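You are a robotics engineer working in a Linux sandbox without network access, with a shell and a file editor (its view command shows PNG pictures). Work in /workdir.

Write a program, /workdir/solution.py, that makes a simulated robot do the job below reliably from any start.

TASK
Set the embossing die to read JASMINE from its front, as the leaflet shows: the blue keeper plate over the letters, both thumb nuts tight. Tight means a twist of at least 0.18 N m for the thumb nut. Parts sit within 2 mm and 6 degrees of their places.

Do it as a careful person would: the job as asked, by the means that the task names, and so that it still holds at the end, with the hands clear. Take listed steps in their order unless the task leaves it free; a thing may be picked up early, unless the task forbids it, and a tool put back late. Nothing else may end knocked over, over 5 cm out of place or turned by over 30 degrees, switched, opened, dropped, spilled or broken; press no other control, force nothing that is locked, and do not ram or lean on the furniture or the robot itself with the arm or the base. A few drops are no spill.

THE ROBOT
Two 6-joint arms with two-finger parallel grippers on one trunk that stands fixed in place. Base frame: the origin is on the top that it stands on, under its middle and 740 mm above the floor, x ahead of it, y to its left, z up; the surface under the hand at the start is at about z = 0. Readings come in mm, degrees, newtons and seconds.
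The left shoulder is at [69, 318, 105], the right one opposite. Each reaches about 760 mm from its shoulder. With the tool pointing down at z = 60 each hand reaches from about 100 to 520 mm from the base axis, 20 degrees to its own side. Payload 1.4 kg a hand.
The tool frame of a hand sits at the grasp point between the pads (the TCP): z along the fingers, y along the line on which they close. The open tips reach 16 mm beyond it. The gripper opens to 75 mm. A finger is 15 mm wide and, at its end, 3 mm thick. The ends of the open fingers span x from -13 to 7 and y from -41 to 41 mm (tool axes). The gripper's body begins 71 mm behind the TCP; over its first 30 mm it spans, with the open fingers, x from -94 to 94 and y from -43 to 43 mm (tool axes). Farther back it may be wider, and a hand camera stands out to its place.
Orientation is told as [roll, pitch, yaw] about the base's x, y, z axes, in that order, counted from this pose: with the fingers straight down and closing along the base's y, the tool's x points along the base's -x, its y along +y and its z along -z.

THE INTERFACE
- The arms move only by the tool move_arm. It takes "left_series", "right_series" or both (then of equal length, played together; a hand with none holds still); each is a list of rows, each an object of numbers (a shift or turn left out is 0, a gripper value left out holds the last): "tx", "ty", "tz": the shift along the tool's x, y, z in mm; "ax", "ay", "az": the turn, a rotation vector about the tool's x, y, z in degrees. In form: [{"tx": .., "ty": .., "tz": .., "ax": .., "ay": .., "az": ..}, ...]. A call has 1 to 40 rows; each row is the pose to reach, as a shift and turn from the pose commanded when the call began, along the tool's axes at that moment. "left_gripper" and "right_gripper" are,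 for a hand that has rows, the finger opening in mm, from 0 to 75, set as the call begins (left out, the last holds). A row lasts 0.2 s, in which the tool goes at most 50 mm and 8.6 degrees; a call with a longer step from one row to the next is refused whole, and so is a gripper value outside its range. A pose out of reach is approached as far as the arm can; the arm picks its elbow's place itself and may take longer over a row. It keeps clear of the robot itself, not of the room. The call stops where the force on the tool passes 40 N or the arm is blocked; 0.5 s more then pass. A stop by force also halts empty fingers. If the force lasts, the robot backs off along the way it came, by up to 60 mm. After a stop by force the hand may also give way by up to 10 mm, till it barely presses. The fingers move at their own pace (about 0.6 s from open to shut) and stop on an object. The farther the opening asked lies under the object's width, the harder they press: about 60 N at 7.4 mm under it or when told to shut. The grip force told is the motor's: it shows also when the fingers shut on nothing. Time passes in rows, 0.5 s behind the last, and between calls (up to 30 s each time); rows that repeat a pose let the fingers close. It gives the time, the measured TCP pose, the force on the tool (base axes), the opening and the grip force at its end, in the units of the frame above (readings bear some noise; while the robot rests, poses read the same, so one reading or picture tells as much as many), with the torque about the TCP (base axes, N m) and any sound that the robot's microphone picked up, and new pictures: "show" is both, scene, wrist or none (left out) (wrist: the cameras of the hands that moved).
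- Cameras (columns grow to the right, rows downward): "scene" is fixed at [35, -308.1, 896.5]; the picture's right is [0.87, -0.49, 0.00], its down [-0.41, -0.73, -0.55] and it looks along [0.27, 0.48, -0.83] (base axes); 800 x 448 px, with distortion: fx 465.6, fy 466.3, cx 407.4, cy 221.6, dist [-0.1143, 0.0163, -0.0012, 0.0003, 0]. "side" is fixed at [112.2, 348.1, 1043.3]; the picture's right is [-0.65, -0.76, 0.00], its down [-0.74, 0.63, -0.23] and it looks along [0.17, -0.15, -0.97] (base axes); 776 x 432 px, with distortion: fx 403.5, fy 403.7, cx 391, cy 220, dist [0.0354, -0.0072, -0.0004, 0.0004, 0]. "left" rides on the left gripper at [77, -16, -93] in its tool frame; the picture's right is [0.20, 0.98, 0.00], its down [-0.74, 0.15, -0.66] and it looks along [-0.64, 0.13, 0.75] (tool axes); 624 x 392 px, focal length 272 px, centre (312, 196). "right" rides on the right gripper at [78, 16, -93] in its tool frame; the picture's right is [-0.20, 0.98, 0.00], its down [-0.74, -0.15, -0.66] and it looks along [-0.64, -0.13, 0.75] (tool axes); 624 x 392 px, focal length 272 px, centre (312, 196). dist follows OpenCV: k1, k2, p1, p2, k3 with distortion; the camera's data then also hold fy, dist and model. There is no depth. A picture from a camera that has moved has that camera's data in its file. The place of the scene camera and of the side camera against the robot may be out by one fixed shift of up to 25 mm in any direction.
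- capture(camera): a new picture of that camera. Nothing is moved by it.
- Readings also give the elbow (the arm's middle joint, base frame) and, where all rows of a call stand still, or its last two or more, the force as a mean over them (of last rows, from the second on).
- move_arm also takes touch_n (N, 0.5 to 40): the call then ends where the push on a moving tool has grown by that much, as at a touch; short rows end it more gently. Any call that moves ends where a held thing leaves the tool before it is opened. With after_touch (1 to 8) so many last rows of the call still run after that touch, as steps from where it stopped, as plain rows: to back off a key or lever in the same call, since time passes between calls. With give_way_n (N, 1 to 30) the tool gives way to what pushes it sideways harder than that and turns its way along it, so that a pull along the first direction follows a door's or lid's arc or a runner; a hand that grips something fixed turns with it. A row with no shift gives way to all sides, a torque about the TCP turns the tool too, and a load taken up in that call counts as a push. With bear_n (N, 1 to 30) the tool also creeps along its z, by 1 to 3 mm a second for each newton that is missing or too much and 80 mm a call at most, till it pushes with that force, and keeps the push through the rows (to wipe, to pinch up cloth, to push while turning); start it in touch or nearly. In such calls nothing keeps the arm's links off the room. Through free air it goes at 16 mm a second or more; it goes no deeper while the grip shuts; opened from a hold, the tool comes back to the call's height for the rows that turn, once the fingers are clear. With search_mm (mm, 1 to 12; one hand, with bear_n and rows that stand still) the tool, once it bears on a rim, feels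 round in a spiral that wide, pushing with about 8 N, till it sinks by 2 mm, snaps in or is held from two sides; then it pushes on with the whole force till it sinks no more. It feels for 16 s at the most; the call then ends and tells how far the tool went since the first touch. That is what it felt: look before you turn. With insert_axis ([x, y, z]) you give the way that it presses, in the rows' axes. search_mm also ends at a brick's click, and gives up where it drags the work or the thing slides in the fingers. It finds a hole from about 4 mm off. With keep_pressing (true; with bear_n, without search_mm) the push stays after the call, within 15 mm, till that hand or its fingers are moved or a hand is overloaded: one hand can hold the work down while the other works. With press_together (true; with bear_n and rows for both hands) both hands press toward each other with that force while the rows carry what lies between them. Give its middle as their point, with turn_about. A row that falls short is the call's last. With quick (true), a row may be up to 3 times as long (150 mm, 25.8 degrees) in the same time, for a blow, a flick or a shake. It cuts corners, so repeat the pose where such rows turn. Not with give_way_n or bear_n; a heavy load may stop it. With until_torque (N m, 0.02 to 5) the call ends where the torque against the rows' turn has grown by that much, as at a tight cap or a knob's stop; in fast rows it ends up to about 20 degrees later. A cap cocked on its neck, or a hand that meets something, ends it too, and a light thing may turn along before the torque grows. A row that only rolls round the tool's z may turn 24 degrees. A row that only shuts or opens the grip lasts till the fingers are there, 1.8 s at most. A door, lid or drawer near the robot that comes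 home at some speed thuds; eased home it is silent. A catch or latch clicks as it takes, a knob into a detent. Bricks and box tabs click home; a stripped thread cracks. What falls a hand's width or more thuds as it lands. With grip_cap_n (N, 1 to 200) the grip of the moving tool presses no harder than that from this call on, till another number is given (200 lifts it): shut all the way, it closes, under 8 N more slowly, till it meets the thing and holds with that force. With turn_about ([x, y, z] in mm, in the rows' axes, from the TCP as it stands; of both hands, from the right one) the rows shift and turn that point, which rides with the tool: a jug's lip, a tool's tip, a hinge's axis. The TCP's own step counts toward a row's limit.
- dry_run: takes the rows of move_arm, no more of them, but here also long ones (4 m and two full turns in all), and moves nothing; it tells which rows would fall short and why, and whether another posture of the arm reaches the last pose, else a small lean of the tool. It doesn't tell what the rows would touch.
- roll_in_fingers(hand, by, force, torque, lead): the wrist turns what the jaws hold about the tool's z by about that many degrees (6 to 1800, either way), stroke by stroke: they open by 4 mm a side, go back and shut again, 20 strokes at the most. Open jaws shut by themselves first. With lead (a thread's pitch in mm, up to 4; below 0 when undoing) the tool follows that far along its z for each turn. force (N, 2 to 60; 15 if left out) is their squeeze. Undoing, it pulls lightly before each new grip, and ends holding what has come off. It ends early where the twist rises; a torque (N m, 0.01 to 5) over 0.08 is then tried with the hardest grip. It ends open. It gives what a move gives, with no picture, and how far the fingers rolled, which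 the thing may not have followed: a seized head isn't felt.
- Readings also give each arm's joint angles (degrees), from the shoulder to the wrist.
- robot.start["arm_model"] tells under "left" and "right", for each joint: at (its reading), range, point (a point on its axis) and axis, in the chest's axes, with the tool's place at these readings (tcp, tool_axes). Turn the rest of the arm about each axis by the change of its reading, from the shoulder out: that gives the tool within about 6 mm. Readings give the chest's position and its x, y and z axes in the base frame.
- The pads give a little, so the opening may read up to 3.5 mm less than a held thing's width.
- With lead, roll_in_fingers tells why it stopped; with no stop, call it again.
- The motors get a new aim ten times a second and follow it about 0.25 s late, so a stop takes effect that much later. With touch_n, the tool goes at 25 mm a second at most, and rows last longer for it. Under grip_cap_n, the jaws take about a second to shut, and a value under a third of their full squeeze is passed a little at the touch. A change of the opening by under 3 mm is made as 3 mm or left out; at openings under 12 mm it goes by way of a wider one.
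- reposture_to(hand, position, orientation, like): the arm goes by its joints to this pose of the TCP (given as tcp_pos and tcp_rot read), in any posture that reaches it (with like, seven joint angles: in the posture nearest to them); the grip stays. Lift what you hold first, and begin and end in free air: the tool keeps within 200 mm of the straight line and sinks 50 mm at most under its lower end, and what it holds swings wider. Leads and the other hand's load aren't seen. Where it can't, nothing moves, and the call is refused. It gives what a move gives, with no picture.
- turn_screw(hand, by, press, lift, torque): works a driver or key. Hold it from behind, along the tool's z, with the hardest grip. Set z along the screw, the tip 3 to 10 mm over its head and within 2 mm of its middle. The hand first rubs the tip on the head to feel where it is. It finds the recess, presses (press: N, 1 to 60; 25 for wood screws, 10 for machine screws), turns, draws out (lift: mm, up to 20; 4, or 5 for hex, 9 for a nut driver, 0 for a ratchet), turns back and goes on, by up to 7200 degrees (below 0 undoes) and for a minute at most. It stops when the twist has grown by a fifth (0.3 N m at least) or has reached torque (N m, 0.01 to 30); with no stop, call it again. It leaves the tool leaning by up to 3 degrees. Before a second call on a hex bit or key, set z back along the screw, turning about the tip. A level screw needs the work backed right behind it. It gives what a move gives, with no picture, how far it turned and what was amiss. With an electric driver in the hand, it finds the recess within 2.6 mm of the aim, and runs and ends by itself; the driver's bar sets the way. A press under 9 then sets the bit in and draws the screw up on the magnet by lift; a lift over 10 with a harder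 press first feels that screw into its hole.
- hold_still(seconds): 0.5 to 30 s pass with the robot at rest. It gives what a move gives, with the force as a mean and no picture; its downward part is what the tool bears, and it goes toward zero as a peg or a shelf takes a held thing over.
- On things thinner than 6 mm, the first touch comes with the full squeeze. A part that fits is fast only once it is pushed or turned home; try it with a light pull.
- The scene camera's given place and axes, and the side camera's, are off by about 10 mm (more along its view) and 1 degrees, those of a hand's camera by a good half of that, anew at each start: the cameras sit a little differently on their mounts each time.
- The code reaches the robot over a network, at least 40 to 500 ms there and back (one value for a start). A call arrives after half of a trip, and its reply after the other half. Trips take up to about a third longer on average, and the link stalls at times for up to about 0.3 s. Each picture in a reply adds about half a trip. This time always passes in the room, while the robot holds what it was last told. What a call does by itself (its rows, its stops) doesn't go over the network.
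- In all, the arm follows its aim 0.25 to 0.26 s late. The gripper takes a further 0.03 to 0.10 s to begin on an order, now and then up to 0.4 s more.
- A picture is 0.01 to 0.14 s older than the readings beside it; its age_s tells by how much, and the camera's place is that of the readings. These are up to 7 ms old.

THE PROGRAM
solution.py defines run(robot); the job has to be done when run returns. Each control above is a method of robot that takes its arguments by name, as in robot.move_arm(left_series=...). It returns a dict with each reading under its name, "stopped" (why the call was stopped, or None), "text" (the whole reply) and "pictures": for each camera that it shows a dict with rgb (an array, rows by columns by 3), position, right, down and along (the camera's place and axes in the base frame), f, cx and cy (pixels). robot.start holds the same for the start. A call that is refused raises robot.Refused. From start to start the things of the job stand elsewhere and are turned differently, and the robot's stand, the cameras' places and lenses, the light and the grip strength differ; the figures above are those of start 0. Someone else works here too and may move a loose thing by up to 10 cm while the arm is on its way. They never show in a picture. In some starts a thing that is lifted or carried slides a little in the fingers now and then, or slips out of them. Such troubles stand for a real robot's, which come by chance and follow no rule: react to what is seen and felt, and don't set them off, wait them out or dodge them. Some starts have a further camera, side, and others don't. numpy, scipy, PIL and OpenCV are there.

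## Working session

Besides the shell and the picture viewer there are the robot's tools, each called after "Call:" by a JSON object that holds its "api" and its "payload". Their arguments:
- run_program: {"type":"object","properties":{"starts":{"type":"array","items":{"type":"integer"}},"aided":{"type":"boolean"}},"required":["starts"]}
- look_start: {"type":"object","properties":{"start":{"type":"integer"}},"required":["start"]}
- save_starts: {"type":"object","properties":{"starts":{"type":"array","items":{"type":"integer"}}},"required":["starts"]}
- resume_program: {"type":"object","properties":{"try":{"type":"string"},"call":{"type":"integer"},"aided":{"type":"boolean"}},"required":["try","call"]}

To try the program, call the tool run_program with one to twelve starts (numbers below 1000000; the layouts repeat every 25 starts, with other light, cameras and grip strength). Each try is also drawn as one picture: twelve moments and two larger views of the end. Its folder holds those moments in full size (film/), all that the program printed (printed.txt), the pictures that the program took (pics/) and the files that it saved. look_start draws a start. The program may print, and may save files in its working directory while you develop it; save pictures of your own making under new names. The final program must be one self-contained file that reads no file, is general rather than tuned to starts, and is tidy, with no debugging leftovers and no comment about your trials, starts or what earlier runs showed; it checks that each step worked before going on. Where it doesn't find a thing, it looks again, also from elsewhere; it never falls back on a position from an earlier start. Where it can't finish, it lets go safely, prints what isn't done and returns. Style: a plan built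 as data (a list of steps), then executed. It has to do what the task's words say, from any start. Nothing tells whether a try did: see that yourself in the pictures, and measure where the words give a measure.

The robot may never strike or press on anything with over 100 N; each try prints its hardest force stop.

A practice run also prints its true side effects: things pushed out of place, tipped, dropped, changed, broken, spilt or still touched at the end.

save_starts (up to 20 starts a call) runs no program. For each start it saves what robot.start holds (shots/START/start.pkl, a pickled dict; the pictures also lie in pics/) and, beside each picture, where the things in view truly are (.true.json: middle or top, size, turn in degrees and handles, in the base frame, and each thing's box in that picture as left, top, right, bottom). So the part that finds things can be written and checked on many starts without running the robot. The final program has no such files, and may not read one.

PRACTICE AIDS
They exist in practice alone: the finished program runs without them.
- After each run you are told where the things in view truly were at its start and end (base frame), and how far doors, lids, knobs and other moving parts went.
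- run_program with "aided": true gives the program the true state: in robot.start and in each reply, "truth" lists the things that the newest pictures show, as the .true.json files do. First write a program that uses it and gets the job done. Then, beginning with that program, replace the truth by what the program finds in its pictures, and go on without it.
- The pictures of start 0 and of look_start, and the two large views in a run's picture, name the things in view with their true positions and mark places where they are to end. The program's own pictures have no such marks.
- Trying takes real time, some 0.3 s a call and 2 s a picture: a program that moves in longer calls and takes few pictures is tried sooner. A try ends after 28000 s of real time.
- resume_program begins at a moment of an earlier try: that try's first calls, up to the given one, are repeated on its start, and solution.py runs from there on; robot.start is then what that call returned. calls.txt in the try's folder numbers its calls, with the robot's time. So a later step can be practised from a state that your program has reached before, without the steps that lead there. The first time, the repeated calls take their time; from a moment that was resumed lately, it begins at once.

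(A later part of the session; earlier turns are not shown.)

```bash
cd /workdir; cat src/50_hand.py src/60_grasp.py
```

```text
# ---------------------------------------------------------------- one arm and its hand

# What is wrong with an arm's readings: six joint offsets, six sags, six plays, and an offset of the tool.
ERROR_MEAN = np.r_[np.zeros(12), -0.2, np.zeros(11)]
ERROR_SPREAD = np.array([1.5, 1.5, 2, 3.5, 3, 2.5, 0.01, 0.6, 0.6, 0.8, 0.8, 0.4,
                         0.15, 0.1, 0.1, 0.1, 0.15, 0.15, 1.2, 1.2, 1.5, 0.5, 0.5, 0.5])
LAG = np.array([0.2, 0.7, 0.5, 0.45, 0.3, 0.4])  # how far friction keeps the joints behind their command
TREMOR = np.array([0.3, 0.7, -0.7, 0.55, 0.4, 0.5])  # a shake of the joints that just overcomes it
STIFFNESS = np.array([80, 80, 80, 10, 10, 10]) * np.radians(1000)  # N mm a degree
WEIGHTS = {"block": 0.4, "nut": 0.7, "plate": 3.0}


class Trouble(Exception):
    """A step did not go as it should."""


def levers(side, joints, point=(0, 0, 0)):
    """The torque on each joint from a unit weight at a point of the tool."""
    links = link_poses(side, joints)
    return np.stack([(apply(link, axis) - link[..., :3, 3]) * np.cross(UP, apply(links[-1], point) - link[..., :3, 3])
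                     for link, axis in zip(links, joint_layout(side)[1])], -2).sum(-1)


def joint_errors(side, joints, errors, push=0.0):
    return errors[..., :6] + errors[..., 6:12] * levers(side, joints) / 300 + errors[..., 12:18] * push


def true_tool(side, joints, errors, push=0.0):
    return link_poses(side, joints + joint_errors(side, joints, errors, push))[-1] @ nudge(errors[..., 18:])


def camera_of(picture):
    return pose(picture["position"], Rotation.from_matrix(
        np.array([picture[k] for k in ("right", "down", "along")]).T).as_matrix())


class Hand:
    """Moves an arm in true poses, and keeps track of its readings, its command and what it holds."""

    def __init__(self, robot, side, things):
        self.robot, self.side, self.things = robot, side, things
        self.other, self.load, self.hold = None, None, None
        self.errors, self.command, self.anchored, self.opening = ERROR_MEAN, None, False, 75.0
        self.note(robot.start)
        self.command = self.reading
        self.mount = self.told_mount = inverse(self.reading) @ camera_of(robot.start["pictures"][side])
        self.goal = self.tool

    def note(self, reply):
        def told(name):
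            return reply[f"{self.side}_{name}"]
        self.reply, self.width, self.force = reply, told("gripper_width"), np.array(told("wrist_force"))
        self.torque = np.array(told("wrist_torque"))
        axes = Rotation.from_euler("xyz", told("tcp_rot"), degrees=True).as_matrix() @ TOOL_DOWN
        self.reading = pose(told("tcp_pos"), axes)
        self.joints = solve_joints(self.side, self.reading)
        if not np.isfinite(self.joints).all():
            self.joints = np.delete(np.array(told("joint angles"), float), 2)
        self.push = np.zeros(6) if self.command is None else np.nan_to_num(
            np.tanh((solve_joints(self.side, self.command) - self.joints) / 0.3))

    @property
    def tool(self):
        return true_tool(self.side, self.joints, self.errors, self.push)

    @property
    def base(self):
        return joint_layout(self.side)[0][0]

    def aim(self, tool):
        """The joint readings at which the tool truly has this pose."""
        joints = solve_joints(self.side, tool @ inverse(nudge(self.errors[18:])))
        return joints - joint_errors(self.side, joints - self.errors[:6], self.errors)

    # -------- what is possible

    def balls(self, joints, opening=None, load=None):
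        thing, hold = load or (self.load, self.hold)
        extra = [np.c_[apply(hold, thing.balls()[:, :3]), thing.balls()[:, 3]]] if thing else []
        joints = joints + joint_errors(self.side, joints, self.errors)
        return arm_balls(self.side, joints, self.width if opening is None else opening, extra)

    def room(self, joints, opening=None, load=None, ignore=()):
        """How far the arm keeps from everything, in each of these postures."""
        centres, radii = self.other.balls(self.other.joints)
        things = [thing for thing in self.things if thing not in (self.load, self.other.load, *ignore)]
        return clearance(*self.balls(joints, opening, load), things, (centres[0][radii > 18], radii[radii > 18] + 15))

    def leeway(self, joints):
        """How many degrees each posture keeps from the ends of the joints' ranges and from a straight elbow."""
        limits = JOINT_LIMITS + np.array([0, 0, 17, 0, 8, 0])[:, None] * (1, 0) - np.eye(6)[4][:, None] * (0, 8)
        return np.nan_to_num(np.minimum(joints - limits[:, 0], limits[:, 1] - joints).min(-1), nan=-99)

    def way_to(self, goal):
        """Postures that lead from the present one to the goal without coming close to anything."""
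        ends = np.array([self.joints, goal])
        tools, rooms = true_tool(self.side, ends, self.errors), self.room(ends)

        def passable(a, b):
            postures = between(a, b, 1.2)
            away = np.linalg.norm(link_poses(self.side, postures)[-1][:, None, :3, 3]
                                  - link_poses(self.side, ends)[-1][:, :3, 3], axis=-1)
            return (self.room(postures) >= np.minimum((rooms - 1.5 + 0.12 * away).min(1), 22)).all()

        if passable(*ends):
            return ends
        nodes = []
        for tool, joints in zip(tools, ends):
            inward = (self.base - tool[:3, 3]) * (1, 1, 0)
            steps = [up * UP + back * inward / norm(inward) for up in (30, 70, 140, 230) for back in (0, 60, 140)]
            steps += [shift + 30 * UP for shift in grid((-70, 0, 70), (-70, 0, 70), 0)]
            nodes += list(self.aim(shifted(tool, steps)))
            nodes += [(joints[0], *bend, 90, joints[5]) for bend in ((-25, 135, 60), (-10, 90, 70), (15, 55, 70))]
        nodes = np.vstack([nodes, np.random.default_rng(0).uniform(
            (ends[:, 0].min() - 25, -35, 45, 0, 70, -90), (ends[:, 0].max() + 25, 45, 145, 85, 110, 90), (60, 6))])
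        nodes = nodes[self.leeway(nodes) > 2]
        way = shortest_way(np.vstack([ends[0], nodes[self.room(nodes) > 0], goal]), passable)
        if way is None:
            raise Trouble(f"the {self.side} arm finds no free way")
        return way

    # -------- moving

    def play(self, poses, opening=None, may_stop=False, **options):
        """Run rows through these poses, which are given as the arm reads them."""
        if opening is not None:
            self.opening = options[f"{self.side}_gripper"] = float(opening)
        ends = np.concatenate([self.command[None], poses])
        parts = (np.linalg.norm(gap(ends[:-1], ends[1:]).reshape(-1, 2, 3), axis=2) / (48, 8.3)).max(1) // 1 + 1
        poses = [moved(a, gap(a, b) * (k + 1) / n) for a, b, n in zip(ends, ends[1:], parts) for k in range(int(n))]
        for first in range(0, len(poses), 40):
            part = np.array(poses[first:first + 40])
            steps = inverse(self.command) @ part
            rows = [dict(zip(("tx", "ty", "tz", "ax", "ay", "az"), row))
                    for row in np.c_[steps[:, :3, 3], rot_vector(steps)].tolist()]
            reply = self.robot.move_arm(**{f"{self.side}_series": rows}, **options)
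            self.command = part[-1]
            self.note(reply)
            if reply["stopped"] or "bear_n" in options:
                self.command, self.anchored, self.goal = self.reading, False, self.tool
                if reply["stopped"] and not may_stop:
                    raise Trouble(f"the {self.side} arm was stopped: {reply['stopped']}")
                return reply["stopped"]
        return None

    def anchor(self):
        """In free air: command the pose that is read, so that the command is known again."""
        if not self.anchored:
            angles = Rotation.from_matrix(self.reading[:3, :3] @ TOOL_DOWN).as_euler("xyz", degrees=True)
            self.command = self.reading
            self.note(self.robot.reposture_to(hand=self.side, position=self.reading[:3, 3].tolist(),
                                              orientation=angles.tolist(), like=self.reply[f"{self.side}_joint angles"]))
            self.anchored = True

    def drive(self, postures, press=0.0, **options):
        """One row for each posture, commanded so that the soft joints bear the load and press down with press."""
        if self.load:
            postures = postures - WEIGHTS[self.load.kind] * levers(self.side, postures, self.hold[:3, 3]) / STIFFNESS
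        postures = postures + press * levers(self.side, postures, TIP) / STIFFNESS
        return self.play(link_poses(self.side, postures)[-1], **options)

    def follow(self, postures, step=30.0, **options):
        """Move through postures, with rows of at most step mm that start and end gently and lead the friction."""
        postures = np.vstack([between(a, b, 0.5)[:-1] for a, b in zip(postures, postures[1:])] + [postures[-1]])
        poses = link_poses(self.side, postures)[-1]
        gaps = gap(poses[:-1], poses[1:])
        length = np.r_[0, np.cumsum(np.maximum.reduce([
            np.linalg.norm(gaps[:, :3], axis=1) / step, np.linalg.norm(gaps[:, 3:], axis=1) / 7,
            np.abs(np.diff(postures, axis=0)).max(1) / 8]))]
        count = int(length[-1]) + 2
        marks = np.clip((np.arange(count + 1) - 0.5) / (count - 1), 0, 1) * length[-1]
        rows = np.stack([np.interp(marks, length, postures[:, k]) for k in range(6)], 1)
        leads = itertools.accumulate(np.diff(rows, axis=0), lambda lead, change: np.clip(lead + 4 * change, -LAG, LAG),
                                     initial=np.zeros(6))
        return self.drive(rows[1:] + np.array(list(leads))[1:], **options)

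    def travel(self, tool, **options):
        goal = self.aim(tool)
        if self.leeway(goal) < 0:
            raise Trouble(f"the {self.side} arm cannot reach that far")
        self.anchor()
        self.goal = tool
        self.follow(self.way_to(goal), 25.0 if self.load else 40.0, **options)

    def line(self, start, end, count):
        postures = self.aim(moved(start, np.linspace(0, 1, count + 1)[:, None] * gap(start, end)))
        if self.leeway(postures[1:]).min() < -1.5:
            raise Trouble(f"the {self.side} arm cannot reach that far")
        return np.where(np.isfinite(postures), postures, self.joints)

    def glide(self, tool, step=10.0, **options):
        """Move the tool in a straight line."""
        postures = self.line(self.tool, tool, int(norm(gap(self.tool, tool)) / 8) + 1)
        self.goal = tool
        return self.follow(postures, step, **options)

    def settle(self, tool, within=1.0, height=1.5, tries=4):
        """Bring the tool to a pose close by: a dying tremor shakes off the joints' friction."""
        tremor = np.r_[np.linspace(2.4, 0.7, 11) * (-1) ** np.arange(11), 0][:, None] * TREMOR
        aim = tool
        for attempt in range(tries):
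            miss = gap(self.tool, tool)
            if norm(miss[:2]) < within and abs(miss[2]) < height and norm(miss[3:]) < within:
                break
            aim = moved(aim, 0.8 * miss) if attempt else aim
            self.drive(self.line(self.tool, aim, 1)[-1] + tremor)
        self.goal = tool

    def grip(self, opening, **options):
        self.play([self.command] * 2, opening, **options)

    def look(self):
        self.play([self.command], show="wrist")
        view = View(self.reply["pictures"][self.side], self.tool @ self.mount)
        view.opening = self.width
        mask_fingers(view, self.mount, self.width)
        return view


class Calibration:
    """Learns the arms' errors from sightings of things that lie level at a known height, and of the fixed die."""

    def __init__(self, hands):
        self.hands, self.sightings, self.die = hands, [], None

    def add(self, hand, found, height, is_die=False):
        if sum(s[0] is hand and s[3] == is_die and norm(s[1] - hand.joints) < 6 for s in self.sightings) >= 2:
            return
        lever = np.eye(6)
        lever[:3, 3:] = np.radians(np.cross(np.eye(3), found.pose[:3, 3] - hand.tool[:3, 3]).T)
        spread = 6 * np.linalg.inv(found.information + np.eye(6) / 400) \
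            + lever @ np.diag(np.array([0.5, 0.5, 0.6, 0.2, 0.2, 0.2]) ** 2) @ lever.T
        if not is_die:
            spread += np.diag([1e6, 1e6, 0, 0, 0, 1e6])
        elif self.die is None:
            self.die = np.r_[found.pose[:2, 3], yaw_of(found.pose)]
        self.sightings.append((hand, hand.joints, hand.push, is_die, inverse(hand.tool) @ found.pose,
                               flat(*found.pose[:2, 3], height, yaw_of(found.pose)),
                               np.linalg.inv(np.linalg.cholesky(spread))))
        self.solve()

    def misses(self, states):
        result = []
        for k, hand in enumerate(self.hands):
            own = [s[1:] for s in self.sightings if s[0] is hand]
            if own:
                joints, push, is_die, seen, level, weight = map(np.array, zip(*own))
                die = flat(states[:, 48], states[:, 49], DIE_TOP, states[:, 50])[:, None]
                seen = true_tool(hand.side, joints, states[:, None, 24 * k:24 * k + 24], push) @ seen
                result.append((weight @ gap(np.where(is_die[:, None, None], die, level), seen)[..., None])[..., 0])
        return np.concatenate(result, 1)

    def solve(self):
        state = np.r_[self.hands[0].errors, self.hands[1].errors, np.zeros(3) if self.die is None else self.die]
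        mean, prior = np.r_[ERROR_MEAN, ERROR_MEAN, state[48:]], np.r_[ERROR_SPREAD, ERROR_SPREAD, [1e3] * 3] ** -2.0
        for turn in range(4):
            misses = self.misses(state + np.vstack([np.zeros(51), 0.01 * np.eye(51)]))
            trust = np.repeat(1 / (1 + (misses[0] ** 2).sum(1) / (12 if turn else 400)), 6)
            slopes = (misses[1:] - misses[0]).reshape(51, -1) * 100
            state = state + np.linalg.solve((slopes * trust) @ slopes.T + np.diag(prior),
                                            prior * (mean - state) - slopes @ (trust * misses[0].ravel()))
        self.hands[0].errors, self.hands[1].errors = state[:24], state[24:48]
        self.die = None if self.die is None else state[48:]


# ---------------------------------------------------------------- ways to hold the parts

TIP = np.array([0.5, 0.0, 16.3])
WIDTHS = {"block": 18.0, "plate": 48.0, "nut": 28.4}


def facing(yaw, tilt):
    """Tool axes with the fingers pointing down, and by tilt toward the direction yaw."""
    return rot((0, 0, yaw)) @ rot((0, -tilt, 0)) @ TOOL_DOWN


def pinch(yaw, tilt, ahead, height, at=(0, 0, 0)):
    """The tool's pose with its tip so far ahead of a point and so high above it."""
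    axes = facing(yaw, tilt)
    return pose(at + rot((0, 0, yaw)) @ (ahead, 0, height) - axes @ TIP, axes)


def grasps(kind):
    """The tool's poses in the part's own frame, and what each costs."""
    if kind == "block":
        found = [(pinch(yaw, tilt, 0.22 * tilt - 3.4, 14.5 + 0.02 * tilt), abs(tilt - 8) / 25)
                 for yaw in (0, 180) for tilt in (-10, 0, 8, 16, 24, 30, 35, 40, 44)]
    elif kind == "nut":
        found = [(pinch(yaw, tilt, 0.13 * tilt - 2, 6.5 + 0.03 * tilt), tilt / 25)
                 for yaw in range(0, 360, 15) for tilt in (0, 10, 20, 28, 34, 40, 45)]
    else:
        found = [(pinch(yaw, tilt, 0.1 * tilt - 2, -1.5 + 0.03 * tilt), tilt / 25)
                 for yaw in (0, 180) for tilt in (0, 8, 16, 24, 30, 35, 40, 44)]
    return np.array([grasp for grasp, _ in found]), np.array([cost for _, cost in found])


def awkwardness(hand, tools, opening, ignore=(), lift=35.0):
    """How awkward it is to work at each of these tool poses and above it; infinite where it cannot be done."""
    joints = hand.aim(np.stack([tools, shifted(tools, lift * UP)]).reshape(2, -1, 4, 4))
    leeway = hand.leeway(joints).min(0)
    room = np.full(len(leeway), -1.0)
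    if (leeway > 2).any():
        room[leeway > 2] = hand.room(joints[0, leeway > 2], opening, ignore=ignore)
    cost = np.where(room >= 0, 4 / np.maximum(leeway, 2) + 0.6 / (np.maximum(room, 0) + 1), np.inf)
    return cost.reshape(tools.shape[:-2])


def between_pads(hold, kind):
    """The part's pose in the tool's frame once the pads have centred it and squared it up."""
    centre = np.array([0, 0, {"block": 20.0, "plate": 4.0, "nut": 12.0}[kind]])
    normal = hold[:3, 1] * np.sign(hold[1, 1]) if kind != "nut" else (0, 1, 0) - hold[1, 2] * hold[:3, 2]
    axes = rot(np.degrees(np.cross(normal, (0, 1, 0)))) @ hold[:3, :3]
    result = pose(apply(hold, centre) - axes @ centre, axes)
    along = (apply(inverse(result), TIP)[0], 0, 0) if kind == "plate" else 0
    return shifted(result, (0, -apply(result, centre + along)[1], 0))


def vantages(hand, point, distances, tilts=(-15, 0, 12, 24, 36, 46)):
    """Tool poses from which the hand's camera has the point in view, best first, with their costs."""
    spots = [apply(hand.mount, distance * np.array(ray))
             for distance in distances for ray in ((0, -0.24, 0.97), (0, 0, 1))]
    axes = np.array([facing(yaw, tilt) for yaw in range(0, 360, 15) for tilt in tilts])
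    tools = np.concatenate([pose(point - axes @ spot, axes) for spot in spots])
    joints, eyes = hand.aim(tools), (tools @ hand.mount)[:, :3, 3]
    leeway, away = hand.leeway(joints), np.linalg.norm(eyes - point, axis=1)
    steep = (eyes[:, 2] - point[2]) / away
    keep = np.flatnonzero((leeway > 5) & (steep > 0.3))
    keep = keep[hand.room(joints[keep], 75) > 18] if len(keep) else keep
    keep = [k for k in keep if not any(thing.hides(point[None], eyes[k])[0] for thing in hand.things
                                       if thing.kind in ("leaflet", "pole"))]
    costs = (4 / leeway + 2.5 * (1 - steep) + away / 150 + np.abs(joints - hand.joints).max(1) / 200)[keep]
    return tools[keep][np.argsort(costs)], np.sort(costs)
```

```bash
cd /workdir; for f in lib dbg ov lay x2 x3 x4 x5 x6 x7 x9 x10; do echo "#### $f"; cat dev/$f.py; done
```

```text
#### lib
import glob,pickle,json,sys,time
for _f in sorted(glob.glob('/workdir/src/*.py')): exec(compile(open(_f).read(),_f,'exec'))
np.set_printoptions(precision=2,suppress=True,linewidth=170)
def truth(s):
    d={}
    for f in glob.glob(f'/workdir/shots/{s}/pics/*.true.json'):
        for t in json.load(open(f))['things']: d[(t['name'],tuple(t['centre']))]=t
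    return list(d.values())
def start(s): return pickle.load(open(f'/workdir/shots/{s}/start.pkl','rb'))
def rpy(r): return Rotation.from_euler('xyz',r,degrees=True).as_matrix()@TOOL_DOWN
def tcp(res,h): return pose(res[h+'_tcp_pos'],rpy(res[h+'_tcp_rot']))
def nominal(h):
    s=1 if h=='left' else -1
    R=np.array([[0.2036*s,0.979,0],[-0.7388,0.1536*s,-0.6563],[-0.6425,0.1338*s,0.7545]]).T
    return pose((77.5,-16*s,-92.8),Rotation.from_matrix(R).as_matrix())
def load(r): return pickle.load(open(f'/workdir/runs/{r}/log.pkl','rb'))
def draw(v,items,sc=1.5,gam=.7,box=None):
    x0,y0,x1,y1=box or (0,0,v.rgb.shape[1],v.rgb.shape[0])
    im=v.rgb*(.6+.4*v.clear[...,None])
    im=(255*(cv2.resize(im[y0:y1,x0:x1,::-1],None,fx=sc,fy=sc,interpolation=cv2.INTER_CUBIC).clip(0,255)/255)**gam).astype(np.uint8)
    for k,(shape,P) in enumerate(items):
        S=shape(apply(inverse(P),v.camera[:3,3]),v)
        for u in v.project(apply(P,S[:,:3])): 
            u=np.rint(((u-(x0,y0))+.5)*sc-.5).astype(int)
            if 0<=u[0]<im.shape[1]-1 and 0<=u[1]<im.shape[0]-1: im[u[1]:u[1]+1+(sc>=2),u[0]:u[0]+1+(sc>=2)]=[(0,0,255),(0,255,0),(255,0,255)][k%3]
    return im
def sheet(ims,cols,name='/workdir/dev/m.png'):
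    h=max(i.shape[0] for i in ims);w=max(i.shape[1] for i in ims)
    ims=[np.pad(i,((0,h-i.shape[0]),(0,w-i.shape[1]),(0,0))) for i in ims]
    while len(ims)%cols:ims.append(ims[0]*0)
    cv2.imwrite(name,np.vstack([np.hstack(ims[i:i+cols]) for i in range(0,len(ims),cols)]))
def plot(series,xr,yr,size=(260,200),title=''):
    im=np.full((size[1],size[0],3),255,np.uint8);f=lambda x,y:(int((x-xr[0])/(xr[1]-xr[0])*size[0]),int((yr[1]-y)/(yr[1]-yr[0])*size[1]))
    cv2.line(im,f(xr[0],0),f(xr[1],0),(180,)*3);cv2.line(im,f(0,yr[0]),f(0,yr[1]),(180,)*3);cv2.rectangle(im,(0,0),(size[0]-1,size[1]-1),(0,0,0))
    for k,(xs,ys) in enumerate(series):
        for x,y in zip(xs,ys):cv2.circle(im,f(x,y),2,[(255,0,0),(0,0,255),(0,150,0),(0,0,0)][k%4],-1)
    cv2.putText(im,title,(3,12),0,.4,(0,0,0));return im
#### dbg
# dev-only hooks: log calls, fits and overlays into the run folder
import lib,os
from lib import *
OUT=open('out.txt','w');LOG=[];T0=time.time()
def say(*a): print(f'[{NOW[0]}|{NOW[1]:.0f}s]',*a,file=OUT,flush=True)
NOW=[0,0.];TRUTH={}
class Spy:
    def __init__(s,r):s.r=r;s.start=r.start;s.Refused=r.Refused;s.keep(r.start)
    def keep(s,res):
        for t in res.get('truth') or []:
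            k=t['name'] if 'nut' not in t['name'] else None
            if k:TRUTH[k]=t
        if res.get('truth'):TRUTH['nuts']=[t for t in res['truth'] if 'nut' in t['name']]
    def __getattr__(s,n):
        f=getattr(s.r,n)
        def g(**kw):
            res=f(**kw);NOW[0]+=1;NOW[1]=res.get('t',NOW[1]);s.keep(res)
            if res.get('stopped'):say('STOPPED',n,res['stopped'])
            LOG.append((NOW[0],n,{k:v for k,v in kw.items() if 'series' not in k},{k:v for k,v in res.items() if k not in('pictures','truth')}))
            return res
        return g
def overlay(tag,v,items,sc=2,box=None):
    os.makedirs('ov',exist_ok=True);cv2.imwrite(f'ov/{NOW[0]:04d}_{tag}.jpg',draw(v,items,sc,.6,box),[1,88])
def tt(name):
    t=TRUTH.get(name);return t and (t['centre'],t['yaw'],t['tilt'],t['foot_top_z'])
def extra(res): return ' | '.join(l for l in res['text'].split('\n') if l and not l.startswith(('left_','right_','chest','t:')))[:400]
def save(): pickle.dump(LOG,open('log.pkl','wb'));say('real',time.time()-T0,'cpu',time.process_time())
STATE=[]
_note=lib.Hand.note
def note(s,reply):
    _note(s,reply);STATE.append((NOW[0],s.side,s.command,s.reading,s.anchored,reply.get(s.side+'_mean force'),s.force,s.torque,s.width))
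lib.Hand.note=note
def save(): pickle.dump((LOG,STATE),open('log.pkl','wb'));say('real',time.time()-T0,'cpu',time.process_time())
class _P(pickle.Pickler):
    def persistent_id(s,o): return 'robot' if isinstance(o,Spy) else None
def checkpoint(w,name):
    with open(f'ck_{name}_{NOW[0]}.pkl','wb') as f:_P(f).dump((w,NOW[0],TRUTH))
def restore(robot,path):
    spy=Spy(robot)
    class U(pickle.Unpickler):
        def persistent_load(s,i):return spy
    w,NOW[0],t=U(open(glob.glob('/workdir/runs/'+path)[0],'rb')).load();TRUTH.update(t);return w
#### ov
import sys,glob,cv2
sys.path.insert(0,'/workdir/dev')
from lib import sheet
run,cols,wd=sys.argv[1],int(sys.argv[2]),int(sys.argv[3]);ims=[]
for p in sys.argv[4:]:
    for f in sorted(glob.glob(f'/workdir/runs/{run}/{p}' if '/' in p else f'/workdir/runs/{run}/ov/*{p}*')):
        im=cv2.imread(f);im=cv2.resize(im,(wd,int(wd*im.shape[0]/im.shape[1])),interpolation=cv2.INTER_AREA);cv2.putText(im,f.split('/')[-1][:-4],(4,14),0,.5,(0,255,255),1);ims.append(im)
sheet(ims,cols)
#### lay
from lib import *
def true_view(s,name):
    st=start(s)
    if name not in st['pictures']:return None
    v=View(st['pictures'][name]);T=json.load(open(glob.glob(f'/workdir/shots/{s}/pics/*{name}.true.json')[0]))['things'];C=v.camera;H,Wd=v.clear.shape
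    T=[t for t in T if t['name']!='leaflet' and 'box' in t and t['box'][0]>1 and t['box'][1]>1 and t['box'][2]<Wd-2 and t['box'][3]<H-2]
    def res(x):
        v.camera=moved(C,x);o=[]
        for t in T:
            c=grid((-.5,.5),(-.5,.5),0);c=np.vstack([c-.5*UP,c+.5*UP])*t['size'];u=v.project(apply(flat(*t['centre'],t['yaw']),c))+.5
            o+=list((u.min(0)+u.max(0))/2-(np.array(t['box'][:2])+t['box'][2:])/2)
        return np.r_[o,x/[15,15,15,1,1,1]*.5]
    r=least_squares(res,np.zeros(6),loss='soft_l1');res(r.x);v.err=r.x;return v
if __name__=='__main__':
  L={}
  for s in range(25):
    T=truth(s);c=[]
    for n in('scene','side'):
        v=true_view(s,n)
        if v:
            a=search(v,PATTERNS['die'],(330,120),(320,320),4,np.arange(0,180,4))[0];a=search(v,PATTERNS['die'],a[1:3],10,1,a[3]+np.arange(-4,5,1))[0];c.append(a)
    a=max(c);yaw=a[3]
    yaw=yaw if abs(wrap(yaw-(-60)))<90 else yaw-180
    L[s]=dict(die=(a[1],a[2],wrap(yaw)),things=T)
    def d(p):return '%d/%d'%(np.hypot(p[0]-60,p[1]-300),np.hypot(p[0]-60,p[1]+300))
    o=[]
    for t in T:
        n=t['name']
        if n in('letter tray','keeper plate','thumb nut','leaflet'):
            c=t['centre'];o.append(f"{n.split()[-1][:4]}({c[0]:.0f},{c[1]:.0f}"+(f",{t['yaw']:.0f}" if n!='thumb nut' else '')+f")"+(d(c) if n!='leaflet' else ''))
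    print(s,'die(%d,%d,%d)'%L[s]['die'],d(L[s]['die']),' '.join(sorted(o)))
  pickle.dump(L,open('/workdir/dev/layouts.pkl','wb'))
#### x2
from dbg import *
def upright(yaw,tilt): return rot((0,0,yaw))@rot((0,-tilt,0))@TOOL_DOWN
def best(v,shape,guesses,spread,reaches=(12,10,8,7,5,3.5,2.5,2),hidden=None):
    return max((fit([v],shape,g,spread,reaches,hidden) for g in guesses),key=lambda f:f.share)
class W:
    def __init__(s,robot,die):
        s.r=Spy(robot);s.things=[Thing('pole',pose())];s.die=Thing('die',die);s.things.append(s.die);s.blocks={}
        for t in robot.start['truth']:
            n=t['name'];x,y,_=t['centre'];P=flat(x,y,t['foot_top_z'][0],t['yaw'])
            k={'letter tray':'tray','plate rest':'rest','keeper plate':'plate','thumb nut':'nut','leaflet':'leaflet'}.get(n,'block')
            if k=='leaflet':P=flat(x,y,133,t['yaw'])@pose((0,-31,0),rot((-26,0,0)))
            th=Thing(k,P,10 if k=='leaflet' else 0,n[7].upper() if k=='block' else None);s.things.append(th)
            if k=='block':s.blocks[th.letter]=th
        s.hands=[Hand(s.r,h,s.things) for h in SIDES];s.L,s.R=s.hands;s.L.other,s.R.other=s.R,s.L;s.cal=Calibration(s.hands)
    def kind(s,k):return [t for t in s.things if t.kind==k]
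    def hidden(s,*but):
        def f(p,eye):
            o=np.zeros(len(p),bool)
            for t in s.things:
                if t not in but and t.kind in('block','nut','plate') and norm(t.pose[:3,3]-eye)<400:o|=t.hides(p,eye)
            return o
        return f
    def prep(s,h,yaw,tilt=0,at=(0,0)):
        vs=[]
        for w in(75,16):
            h.travel(pose(s.die.pose[:3,3]+(*at,130),upright(yaw,tilt)),opening=w);h.grip(w);v=h.look();v.clear[:]=1;vs.append(v)
        h.mount,sh=find_mount(vs,h.told_mount);say('mount',sh,gap(h.told_mount,h.mount))
        for dy,up,t in((0,130,0),(25,80,15),(-25,60,5),(0,50,25)):
            T=pose(s.die.pose[:3,3]+(*at,up),upright(yaw+dy,tilt+t))
            if h.leeway(h.aim(T))<1:continue
            h.travel(T,opening=75);s.see_die(h,wide=True)
    def see_die(s,h,wide=False,v=None):
        v=v or h.look();P=s.die.pose
        if wide:
            c=search(v,PATTERNS['die'],P[:2,3],40,2,yaw_of(P)+np.arange(-6,7,2))[0]
            f=best(v,die_shape,[flat(c[1],c[2],23+dz,c[3])@pose((dx,0,0)) for dx in(0,-8,8,-20,20) for dz in(0,-8,8)],(15,15,15,4,4,4))
        else:f=fit([v],die_shape,P,(3,3,3,1,1,1),(7,5,3.5,2.5,2),s.hidden())
        say('die',f'{f.share:.2f} {f.count}',gap(P,f.pose));overlay('die',v,[(die_shape,f.pose)])
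        rel=inverse(h.tool)@f.pose
        if f.share>.55:s.cal.add(h,f,DIE_TOP,True);s.die.pose=flat(*s.cal.die[:2],DIE_TOP,s.cal.die[2])
        return h.tool@rel
    def see_block(s,h,b):
        v=h.look();pts=patch(7,8,0,step=1.);d=stroke_distance(b.letter,pts);z=b.pose[2,3]+LETTER_TOP
        c=search(v,[('ink',1,pts[d<1]+z*UP),('ink',-1,pts[d>2]+z*UP)],b.pose[:2,3],15,.7,yaw_of(b.pose)+np.array([-4,0,4]))[0]
        f=best(v,block_shape(b.letter),[flat(c[1],c[2],b.pose[2,3],c[3])],(4,4,4,1,1,4),(6,5,3.5,2.5,2),s.hidden(b))
        say('block',b.letter,f'{c[0]:.2f} {f.share:.2f} {f.count}',gap(b.pose,f.pose));overlay('blk',v,[(block_shape(b.letter),f.pose)]);return f.pose
    def in_hand(s,h,v,shape):
        A=np.kron(np.eye(2),h.tool[:3,:3]);pr=A@np.diag(1/np.array([2,.6,2,.7,3,.7])**2)@A.T
        f=fit([v],shape,h.tool@h.hold,pr,(6,5,3.5,2.5,2));new=inverse(h.tool)@f.pose
        say('held',f'{f.share:.2f} {f.count}',gap(h.hold,new));overlay('held',v,[(shape,f.pose)],4,(200,100,440,300));h.hold=new;h.load.pose=f.pose
    def pick_block(s,h,b,tilt,flip=0):
        ax=upright(flip,tilt);G=pose(np.array([0,0,14.5])-ax@(-2 if tilt<10 else 0,0,16.3),ax)
        h.travel(shifted(b.pose@G,40*UP),opening=36);P=s.see_block(h,b)
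        h.glide(P@G);h.settle(P@G);say('at grasp',gap(P@G,h.tool));P=s.see_block(h,b)
        h.grip(0);say('width',h.width,h.reply[h.side+'_grip_force']);h.load,h.hold=b,inverse(h.tool)@P;h.hold[1,3]=0
        h.glide(shifted(h.tool,40*UP));s.in_hand(h,h.look(),block_shape(b.letter,ANY));say(tt(f'letter {b.letter.lower()} block'),b.pose[:3,3]+15*b.pose[:3,2])
def run(robot):
    w=W(robot,flat(312,128,23,-90));h=w.L
    try:
        w.prep(h,-20);w.prep(h,-80)
        for k,(L,mode) in enumerate(zip('ENIMSAJ',('plain','search','search','plain','off2','off3','plain'))):
            b=w.blocks[L];tilt=15;w.pick_block(h,b,tilt,0)
            seat=pose((POCKETS[6-k],0,-POCKET_DEPTH));D=w.die.pose
            h.travel(shifted(D@seat@inverse(h.hold),35*UP))
            for up in(18,15):
                v=h.look();w.in_hand(h,v,block_shape(L,ANY));D=w.see_die(h,v=v);T=shifted(D@seat@inverse(h.hold),up*UP)
                if mode[:3]=='off':T=shifted(T,np.array([.8,.6,0])*int(mode[3]))
                say('miss',gap(h.tool,T));h.glide(T,5);h.settle(T,.6);say('settled',gap(h.tool,T))
            v=h.look();w.in_hand(h,v,block_shape(L,ANY));D=w.see_die(h,v=v)
            rel=lambda:gap(np.eye(4),inverse(D@seat)@h.tool@h.hold)
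            say(mode,'before',rel(),h.force)
            if mode=='plain':h.glide(shifted(h.tool,-19*UP),2.5)
            else:
                h.play([h.command]*2,may_stop=True,bear_n=8,search_mm=4,insert_axis=(h.reading[:3,:3].T@-UP).tolist());say(extra(h.reply))
            say('after',rel(),h.force);v=h.look();w.in_hand(h,v,block_shape(L,ANY));D=w.see_die(h,v=v);say('seen',rel(),tt(f'letter {L.lower()} block'))
            h.grip(28);h.load=None;b.pose=w.die.pose@seat;h.glide(shifted(h.tool,45*UP));h.look();say('left',tt(f'letter {L.lower()} block'),b.pose[:3,3])
        say(h.errors)
    finally:save()
#### x3
from x2 import *
def plan(w,th,dests,hands=None):
    Gs,c=grasps(th.kind);out=[]
    for h in hands or w.hands:
        a=awkwardness(h,th.pose@Gs,WIDTHS[th.kind]+16,[th]);b=awkwardness(h,np.array(dests)[:,None]@Gs,WIDTHS[th.kind]+8,[th],60)
        tot=c+a+b;i,j=np.unravel_index(np.argmin(tot),tot.shape);out.append((tot[i,j],h,Gs[j],i))
    return min(out,key=lambda o:o[0])
def in_hand(w,h,v,shape,sp=(1,.5,1,.5,.5,.5)):
    A=np.kron(np.eye(2),h.tool[:3,:3]);pr=A@np.diag(1/np.array(sp)**2)@A.T
    f=fit([v],shape,h.tool@h.hold,pr,(5,3.5,2.5,2),noise=1.5);new=inverse(h.tool)@f.pose
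    say('held',f'{f.share:.2f} {f.count}',gap(h.hold,new));overlay('held',v,[(shape,f.pose)],4,(200,100,440,300));h.hold=new;h.load.pose=f.pose
def run(robot):
    w=W(robot,flat(312,128,24,-90));h=w.L
    try:
        w.prep(h,-50)
        for k,(L,mode,off) in enumerate(zip('ENIMSAJ',('search','search','search','dither','dither','search','dither'),((0,0),(2,1),(-2,0),(1.5,1),(-1.5,-1),(1,-2.5),(0,0)))):
            b=w.blocks[L];seat=pose((POCKETS[6-k],0,-POCKET_DEPTH));c,_,G,_=plan(w,b,[w.die.pose@seat],[h]);say(L,'plan',c,lean_of(G)-180,yaw_of(G))
            if not np.isfinite(c):b=w.blocks[L:='O'];c,_,G,_=plan(w,b,[w.die.pose@seat],[h])
            h.travel(shifted(b.pose@G,35*UP),opening=36);P=w.see_block(h,b)
            h.glide(P@G);h.settle(P@G);say('at grasp',gap(P@G,h.tool))
            h.grip(0);say('width',h.width);h.load,h.hold=b,inverse(h.tool)@P;h.hold[1,3]=G[1,3]*0
            h.glide(shifted(h.tool,40*UP));in_hand(w,h,h.look(),block_shape(L,ANY));D=w.die.pose
            h.travel(shifted(D@seat@inverse(h.hold),30*UP))
            v=h.look();D=w.see_die(h,v=v);T=shifted(D@seat@inverse(h.hold),14*UP+D[:3,:3]@(*off,0))
            h.glide(T,5);h.settle(T,.6);say('settled',gap(h.tool,T))
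            v=h.look();D=w.see_die(h,v=v)
            rel=lambda:gap(np.eye(4),inverse(D@seat)@h.tool@h.hold)
            say(mode,off,'before',rel(),h.force)
            if mode=='dither':
                T=shifted(D@seat@inverse(h.hold),D[:3,:3]@(*off,0));Q=h.line(shifted(T,14*UP),shifted(T,-4*UP),24)[1:]
                h.play(link_poses(h.side,Q+1.5*FRICTION*((-1)**np.arange(24))[:,None]*(np.arange(24)<23)[:,None])[-1])
            else:
                h.play([h.command]*2,may_stop=True,bear_n=8,search_mm=4,insert_axis=(h.reading[:3,:3].T@-UP).tolist());say(extra(h.reply))
            say('after',rel(),h.force);v=h.look();D=w.see_die(h,v=v);say('seen',rel(),tt(f'letter {L.lower()} block'))
            if rel()[2]>5:
                h.play([h.command]*2,may_stop=True,bear_n=8,search_mm=4,insert_axis=(h.reading[:3,:3].T@-UP).tolist());say(extra(h.reply),rel())
            h.grip(26);h.load=None;b.pose=w.die.pose@seat;h.glide(shifted(h.tool,45*UP));h.look();say('left',tt(f'letter {L.lower()} block'),b.pose[:3,3])
        say(h.errors)
    finally:save()
#### x4
from x3 import *
def see(w,h,th,shape,z):
    v=h.look();P=th.pose
    if th.kind=='plate':c=search(v,PATTERNS['plate'],P[:2,3],25,2,yaw_of(P)+np.arange(-4,5,2))[0]
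    else:c=search(v,PATTERNS['nut'],P[:2,3],25,1.5,[yaw_of(P)])[0]
    f=best(v,shape,[flat(c[1],c[2],z,c[3])@pose((dx,0,0)) for dx in ((0,-8,8) if th.kind=='plate' else (0,))],(6,6,2,.7,.7,3 if th.kind=='plate' else .1),(20,14,10,7,5,3.5,2.5,2))
    say(th.kind,f'{c[0]:.2f} {f.share:.2f} {f.count}',gap(P,f.pose));overlay(th.kind,v,[(shape,f.pose)]);th.pose=f.pose;return f.pose
def held(w,h,v,shape,sp):
    A=np.kron(np.eye(2),h.tool[:3,:3]);pr=A@np.diag(1/np.array(sp)**2)@A.T
    f=fit([v],shape,h.tool@h.hold,pr,(14,10,8,6,5,3.5,2.5,2),noise=1);new=inverse(h.tool)@f.pose
    say('held',f'{f.share:.2f} {f.count}',gap(h.hold,new));overlay('held',v,[(shape,f.pose),(die_shape,w.die.pose)],2);h.hold=new;h.load.pose=f.pose
def run(robot):
    w=W(robot,flat(312,128,24,-90));h=w.R
    try:
        w.L.travel(pose((200,450,170),facing(45,0)))
        w.prep(h,60,10,(-20,-80))
        p=w.kind('plate')[0];c,_,G,i=plan(w,p,[w.die.pose@flat(0,0,6,0),w.die.pose@flat(0,0,6,180)],[h]);seat=flat(0,0,0,180*i);say('plan',c,lean_of(G)-180,yaw_of(G),i)
        h.travel(shifted(p.pose@G,50*UP),opening=70);P=see(w,h,p,plate_shape,14);h.glide(P@G);h.settle(P@G,1.5,2,2);P=see(w,h,p,plate_shape,14);say('at grasp',gap(P@G,h.tool),h.reply.get('right_mean force'))
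        h.grip(0);say('width',h.width);h.load,h.hold=p,between_pads(inverse(h.tool)@P,'plate')
        h.glide(shifted(h.tool,40*UP),5);held(w,h,h.look(),plate_shape,(3,1,3,1,4,1));say(tt('keeper plate'),gap(h.goal,h.tool),h.reply.get('right_mean force'),h.torque)
        D=w.die.pose;h.travel(shifted(D@seat@inverse(h.hold),50*UP));say('sag',gap(h.goal,h.tool))
        rel=lambda:gap(np.eye(4),inverse(D)@h.tool@h.hold@inverse(seat))
        def look():
            nonlocal D
            v=h.look();held(w,h,v,plate_shape,(2,1,2,1,2,1));D=w.see_die(h,v=v);say('seen',rel(),tt('keeper plate'))
        look();checkpoint(w,'hover')
        for k in range(8):
            T=shifted(D@seat@inverse(h.hold),32*UP);h.settle(T,.5,3,3);look()
            h.play([shifted(h.command,-z*UP) for z in np.linspace(2,20,9)]);say('peck',rel(),h.force)
            if rel()[2]<21:break
            look()
            h.play([shifted(h.command,z*UP) for z in (8,16,20)])
        look();h.glide(shifted(h.tool,(5-rel()[2])*UP),3);say('down',rel(),h.force);look()
        h.grip(62);h.load=None;p.pose=w.die.pose@seat;h.glide(shifted(h.tool,45*UP));h.look();say('left',tt('keeper plate'))
        checkpoint(w,'plate')
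        n=min(w.kind('nut'),key=lambda t:-t.pose[0,3]);seats=flat(106,0,8,np.arange(0,360,15))
        Gs,cs=grasps('nut');Gs=Gs[cs==0];a=awkwardness(h,n.pose@Gs,44,[n]);G=Gs[np.argmin(a)];b=awkwardness(h,shifted(w.die.pose@seats@G,18*UP),36,[n]);seat=seats[np.argmin(b)];say(a.min(),b)
        h.travel(shifted(n.pose@G,35*UP),opening=46);P=see(w,h,n,nut_shape,0);h.glide(P@G);h.settle(P@G,1.5,2,2);P=see(w,h,n,nut_shape,0)
        h.grip(0);say('width',h.width);h.load,h.hold=n,between_pads(inverse(h.tool)@P,'nut')
        h.glide(shifted(h.tool,40*UP),8);held(w,h,h.look(),nut_shape,(2,2,2,.5,.5,.1))
        h.travel(shifted(D@seat@inverse(h.hold),35*UP))
        def look():
            nonlocal D
            v=h.look();held(w,h,v,nut_shape,(1,1,1,.3,.3,.1));D=w.see_die(h,v=v);say('seen',rel(),[(t['centre'],t['yaw'],t['tilt']) for t in TRUTH['nuts']])
        look();T=shifted(D@seat@inverse(h.hold),24*UP);h.settle(T,.5,3,3);look()
        h.play([shifted(h.command,-z*UP) for z in np.linspace(2,18,9)]);say('peck',rel(),h.force);look();w.seat=seat;checkpoint(w,'nut')
    finally:save()
#### x5
from x4 import *
def closed_shape(eye,view):
    S=die_shape(eye,view);S=S[~behind_boxes(S[:,:3],eye,PLATE_BOXES,.3)]
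    return np.vstack([S,plate_shape(eye,view)])
def see_closed(w,h,v):
    P=w.die.pose;hid=lambda p,e:np.any([t.hides(p,e) for t in w.kind('nut')],0)
    f=fit([v],closed_shape,P,(3,3,3,1,1,1),(10,7,5,3.5,2.5,2),hid);say('die',f'{f.share:.2f} {f.count}',gap(P,f.pose));overlay('die',v,[(closed_shape,f.pose)],2);return f.pose
def nuts():return [(t['centre'],t['yaw'],t['tilt']) for t in TRUTH['nuts'] if t['centre'][2]>12]
def run(robot):
    w=restore(robot,'013_start0/ck_plate_39.pkl');h=w.R;D=w.die.pose;NOW[0]=55
    h.note(robot.start);h.command=h.reading;h.anchored=False
    try:
        n=min(w.kind('nut'),key=lambda t:-t.pose[0,3]);seats=flat(106,0,8,np.arange(0,360,15))
        Gs,cs=grasps('nut');Gs=Gs[cs==0];a=awkwardness(h,n.pose@Gs,44,[n]);G=Gs[np.argmin(a)];b=awkwardness(h,shifted(w.die.pose@seats@G,18*UP),36,[n]);seat=seats[np.argmin(b)]
        h.travel(shifted(n.pose@G,35*UP),opening=46);P=see(w,h,n,nut_shape,0);h.glide(P@G);h.settle(P@G,1.5,2,2);P=see(w,h,n,nut_shape,0)
        h.grip(0);say('width',h.width);h.load,h.hold=n,between_pads(inverse(h.tool)@P,'nut')
        h.glide(shifted(h.tool,40*UP),8);held(w,h,h.look(),nut_shape,(2,2,2,.5,.5,.1))
        h.travel(shifted(D@seat@inverse(h.hold),42*UP))
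        rel=lambda:gap(np.eye(4),inverse(D)@h.tool@h.hold@inverse(seat))
        def look():
            nonlocal D
            v=h.look();held(w,h,v,nut_shape,(1,1,1,.3,.3,.1));D=see_closed(w,h,v);say('seen',(h.tool@h.hold)[:3,3]-apply(D,(106,0,8)),nuts())
        look();T=shifted(D@seat@inverse(h.hold),32*UP);h.settle(T,.5,3,3);look();w.seat=seat;checkpoint(w,'nuthover')
        for k in range(4):
            h.play([shifted(h.command,-z*UP) for z in np.linspace(2,6,3)]);say('peck',h.force);look()
        checkpoint(w,'nut')
    finally:save()
#### x6
from x5 import *
def spiral(h,T,r0,r1,n=36,per=12,dith=1.0):
    t=np.arange(n);r=np.linspace(r0,r1,n);a=2*np.pi*t/per
    Q=h.aim(shifted(T,np.c_[r*np.cos(a),r*np.sin(a),0*r]))+dith*TREMOR*((-1)**t)[:,None]
    h.play(link_poses(h.side,np.vstack([Q,h.aim(T)]))[-1])
def run(robot):
    w=restore(robot,'018_start0/ck_nut_79.pkl');h=w.R;D=w.die.pose;seat=w.seat
    try:
        def look():
            nonlocal D
            v=h.look();held(w,h,v,nut_shape,(1,1,1,.3,.3,.1));D=see_closed(w,h,v);say('seen',(h.tool@h.hold)[:3,3]-apply(D,(106,0,8)),h.force,nuts())
        look();T=shifted(D@seat@inverse(h.hold),15*UP)
        for r0,r1 in((0,2),(2,4),(4,6)):
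            spiral(h,T,r0,r1);look()
        checkpoint(w,'on')
        h.grip(40);h.look();say('let go',nuts())
        h.glide(shifted(h.tool,30*UP));h.look();say(nuts())
    finally:save()
#### x7
from x6 import *
def arc(h,S,G,a,b,step=5):
    return h.aim(S@flat(0,0,0,np.linspace(a,b,int(abs(b-a)/step)+2))@G)
def run(robot):
    w=restore(robot,'020_start0/ck_ready_91.pkl');h=w.R;D=w.die.pose
    try:
        G=pinch(0,0,-2,6.5);z=16.;S=lambda:D@pose((106,0,z))
        ys=np.arange(-180,360,5.);Q=h.aim(S()@flat(0,0,0,ys)@G);say(np.c_[ys,Q[:,5],h.leeway(Q)][::6].T)
        mid=ys[np.nanargmin(np.abs(Q[:,5]))];a,b=mid+90,mid-90
        for k in range(16):
            h.follow(np.vstack([h.joints,h.aim(S()@flat(0,0,0,a)@G)]) if k==0 else arc(h,S(),G,now,a))
            h.grip(26);g=(h.width,h.reply['right_grip_force'])
            st=h.follow(arc(h,S(),G,a,b),may_stop=True,until_torque=.25);now=wrap(yaw_of(inverse(S())@h.tool@inverse(G))-mid)+mid
            say(k,g,st,now-a,h.torque,h.force,gap(S()@flat(0,0,0,now)@G,h.tool),h.reply.get('sound'),extra(h.reply))
            if st:break
            h.grip(42);z-=.62
            if k%3==0:h.look();say(nuts())
        h.look();say(nuts());w.st=(S(),G,now);checkpoint(w,'seated')
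    finally:save()
#### x9
from x7 import *
LAY=pickle.load(open('/workdir/dev/layouts.pkl','rb'))
def world(robot):
    n=[t for t in robot.start['truth'] if 'keeper' in t['name']][0]['centre']
    s=min(LAY,key=lambda s:norm(np.array([t for t in LAY[s]['things'] if 'keeper' in t['name']][0]['centre'])-n));d=LAY[s]['die']
    st=dict(robot.start);return W(robot,flat(d[0],d[1],24,d[2])),s
def prep(w,h):
    T,c=vantages(h,w.die.pose[:3,3],(220,260));vs=[]
    for o in(16,75):
        h.travel(T[0],opening=o);h.grip(o);v=h.look();v.clear[:]=1;vs.append(v)
    h.mount,sh=find_mount(vs[::-1],h.told_mount);say('mount',sh,gap(h.told_mount,h.mount));w.see_die(h,True);been=[h.joints]
    for k in range(5):
        T=np.concatenate([vantages(h,apply(w.die.pose,(x,0,0)),(160,210))[0] for x in(-50,50)]);Q=h.aim(T)
        d=np.linalg.norm((Q[:,None]-np.array(been))*(1,1,1,1,1,.5),axis=2).min(1)
        h.travel(T[np.argmax(d)]);w.see_die(h,True);been.append(h.joints);say(h.joints)
def rolled(h,tip,tilt,roll):
    a=np.degrees(np.arctan2(tip[1]-h.base[1],tip[0]-h.base[0]));ax=facing(a,tilt)@rot((0,0,roll));return pose(tip-ax@TIP,ax)
def run(robot):
    w,s=world(robot);h=w.R
    try:
        w.L.travel(pose((200,450,170),facing(45,0)))
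        prep(w,h)
        if s!=8:h.travel(pose((200,-450,170),facing(-45,0)));prep(w,w.L)
        checkpoint(w,'prep')
        if s!=8:return
        for tilt,roll in((50,0),(62,0),(75,90),(75,-90),(65,45),(65,-45),(78,110),(78,-110),(20,0)):
            T=rolled(h,np.array([620,-300,110.]) if tilt>30 else np.array([500,-300,60.]),tilt,roll);h.travel(T,opening=0)
            zs=np.arange(0,110,1.);r=h.room(h.aim(shifted(T,-zs[:,None]*UP)));z=zs[np.argmax(r<0)];h.glide(shifted(T,-(z-25)*UP))
            out=[]
            for k in range(9):
                h.play([shifted(h.command,-d*UP) for d in(2,4,6)]);out.append((h.room(h.joints)[0],h.force[2]))
                if h.force[2]>5:break
            say(tilt,roll,apply(h.tool,TIP),np.round(out,1).tolist());h.glide(T)
    finally:save()
#### x10
from x9 import *
def allnuts():return [(t['centre'],t['yaw'],t['tilt']) for t in TRUTH['nuts']]
def peek(w,h,th,shape,z):
    T,c=vantages(h,th.pose[:3,3]+10*UP,(150,200,260,320,400));h.travel(T[0],opening=75);return see(w,h,th,shape,z)
def run(robot):
    w=restore(robot,'025_start8/ck_prep_20.pkl');h=w.R
    try:
      for n,goal in zip(sorted(w.kind('nut'),key=lambda t:t.pose[1,3]),((655,-130),(700,-70))):
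        P=peek(w,h,n,nut_shape,0);p=P[:3,3];u=(p-h.base)*(1,1,0);say(norm(u),p,allnuts());u/=norm(u)
        for ahead in(10,8,6,4,2,0,-2,-4):
            c=[(t,r,T) for t in range(40,72,2) for r in(90,-90) for T in[rolled(h,p+ahead*u+20*UP,t,r)] if h.leeway(h.aim(T))>0 and h.room(h.aim(T),0,ignore=[n])[0]>2]
            if c:break
        t,r,T=c[min(2,len(c)-1)];say(ahead,t,r,h.aim(T))
        U=shifted(T,25*UP-12*u);h.travel(U,opening=0);say('over',gap(U,h.tool),h.joints);P=see(w,h,n,nut_shape,0);T=shifted(T,P[:3,3]-p)
        h.glide(shifted(T,7*UP-1*u),4);say('near',gap(T,h.tool),h.joints,h.force);see(w,h,n,nut_shape,0)
        h.glide(T,3,press=4);h.look();say('down',gap(T,h.tool),h.force,allnuts())
        for f in(.2,.6,1):
            E=shifted(T,np.r_[(goal-p[:2])*f,0]);h.follow(h.line(h.goal,E,6),5,press=4);h.goal=E;h.look();say(f,gap(E,h.tool),h.force,allnuts())
        h.glide(shifted(h.tool,35*UP));h.look();say(allnuts());n.pose=flat(*goal,0)
    finally:save()
```

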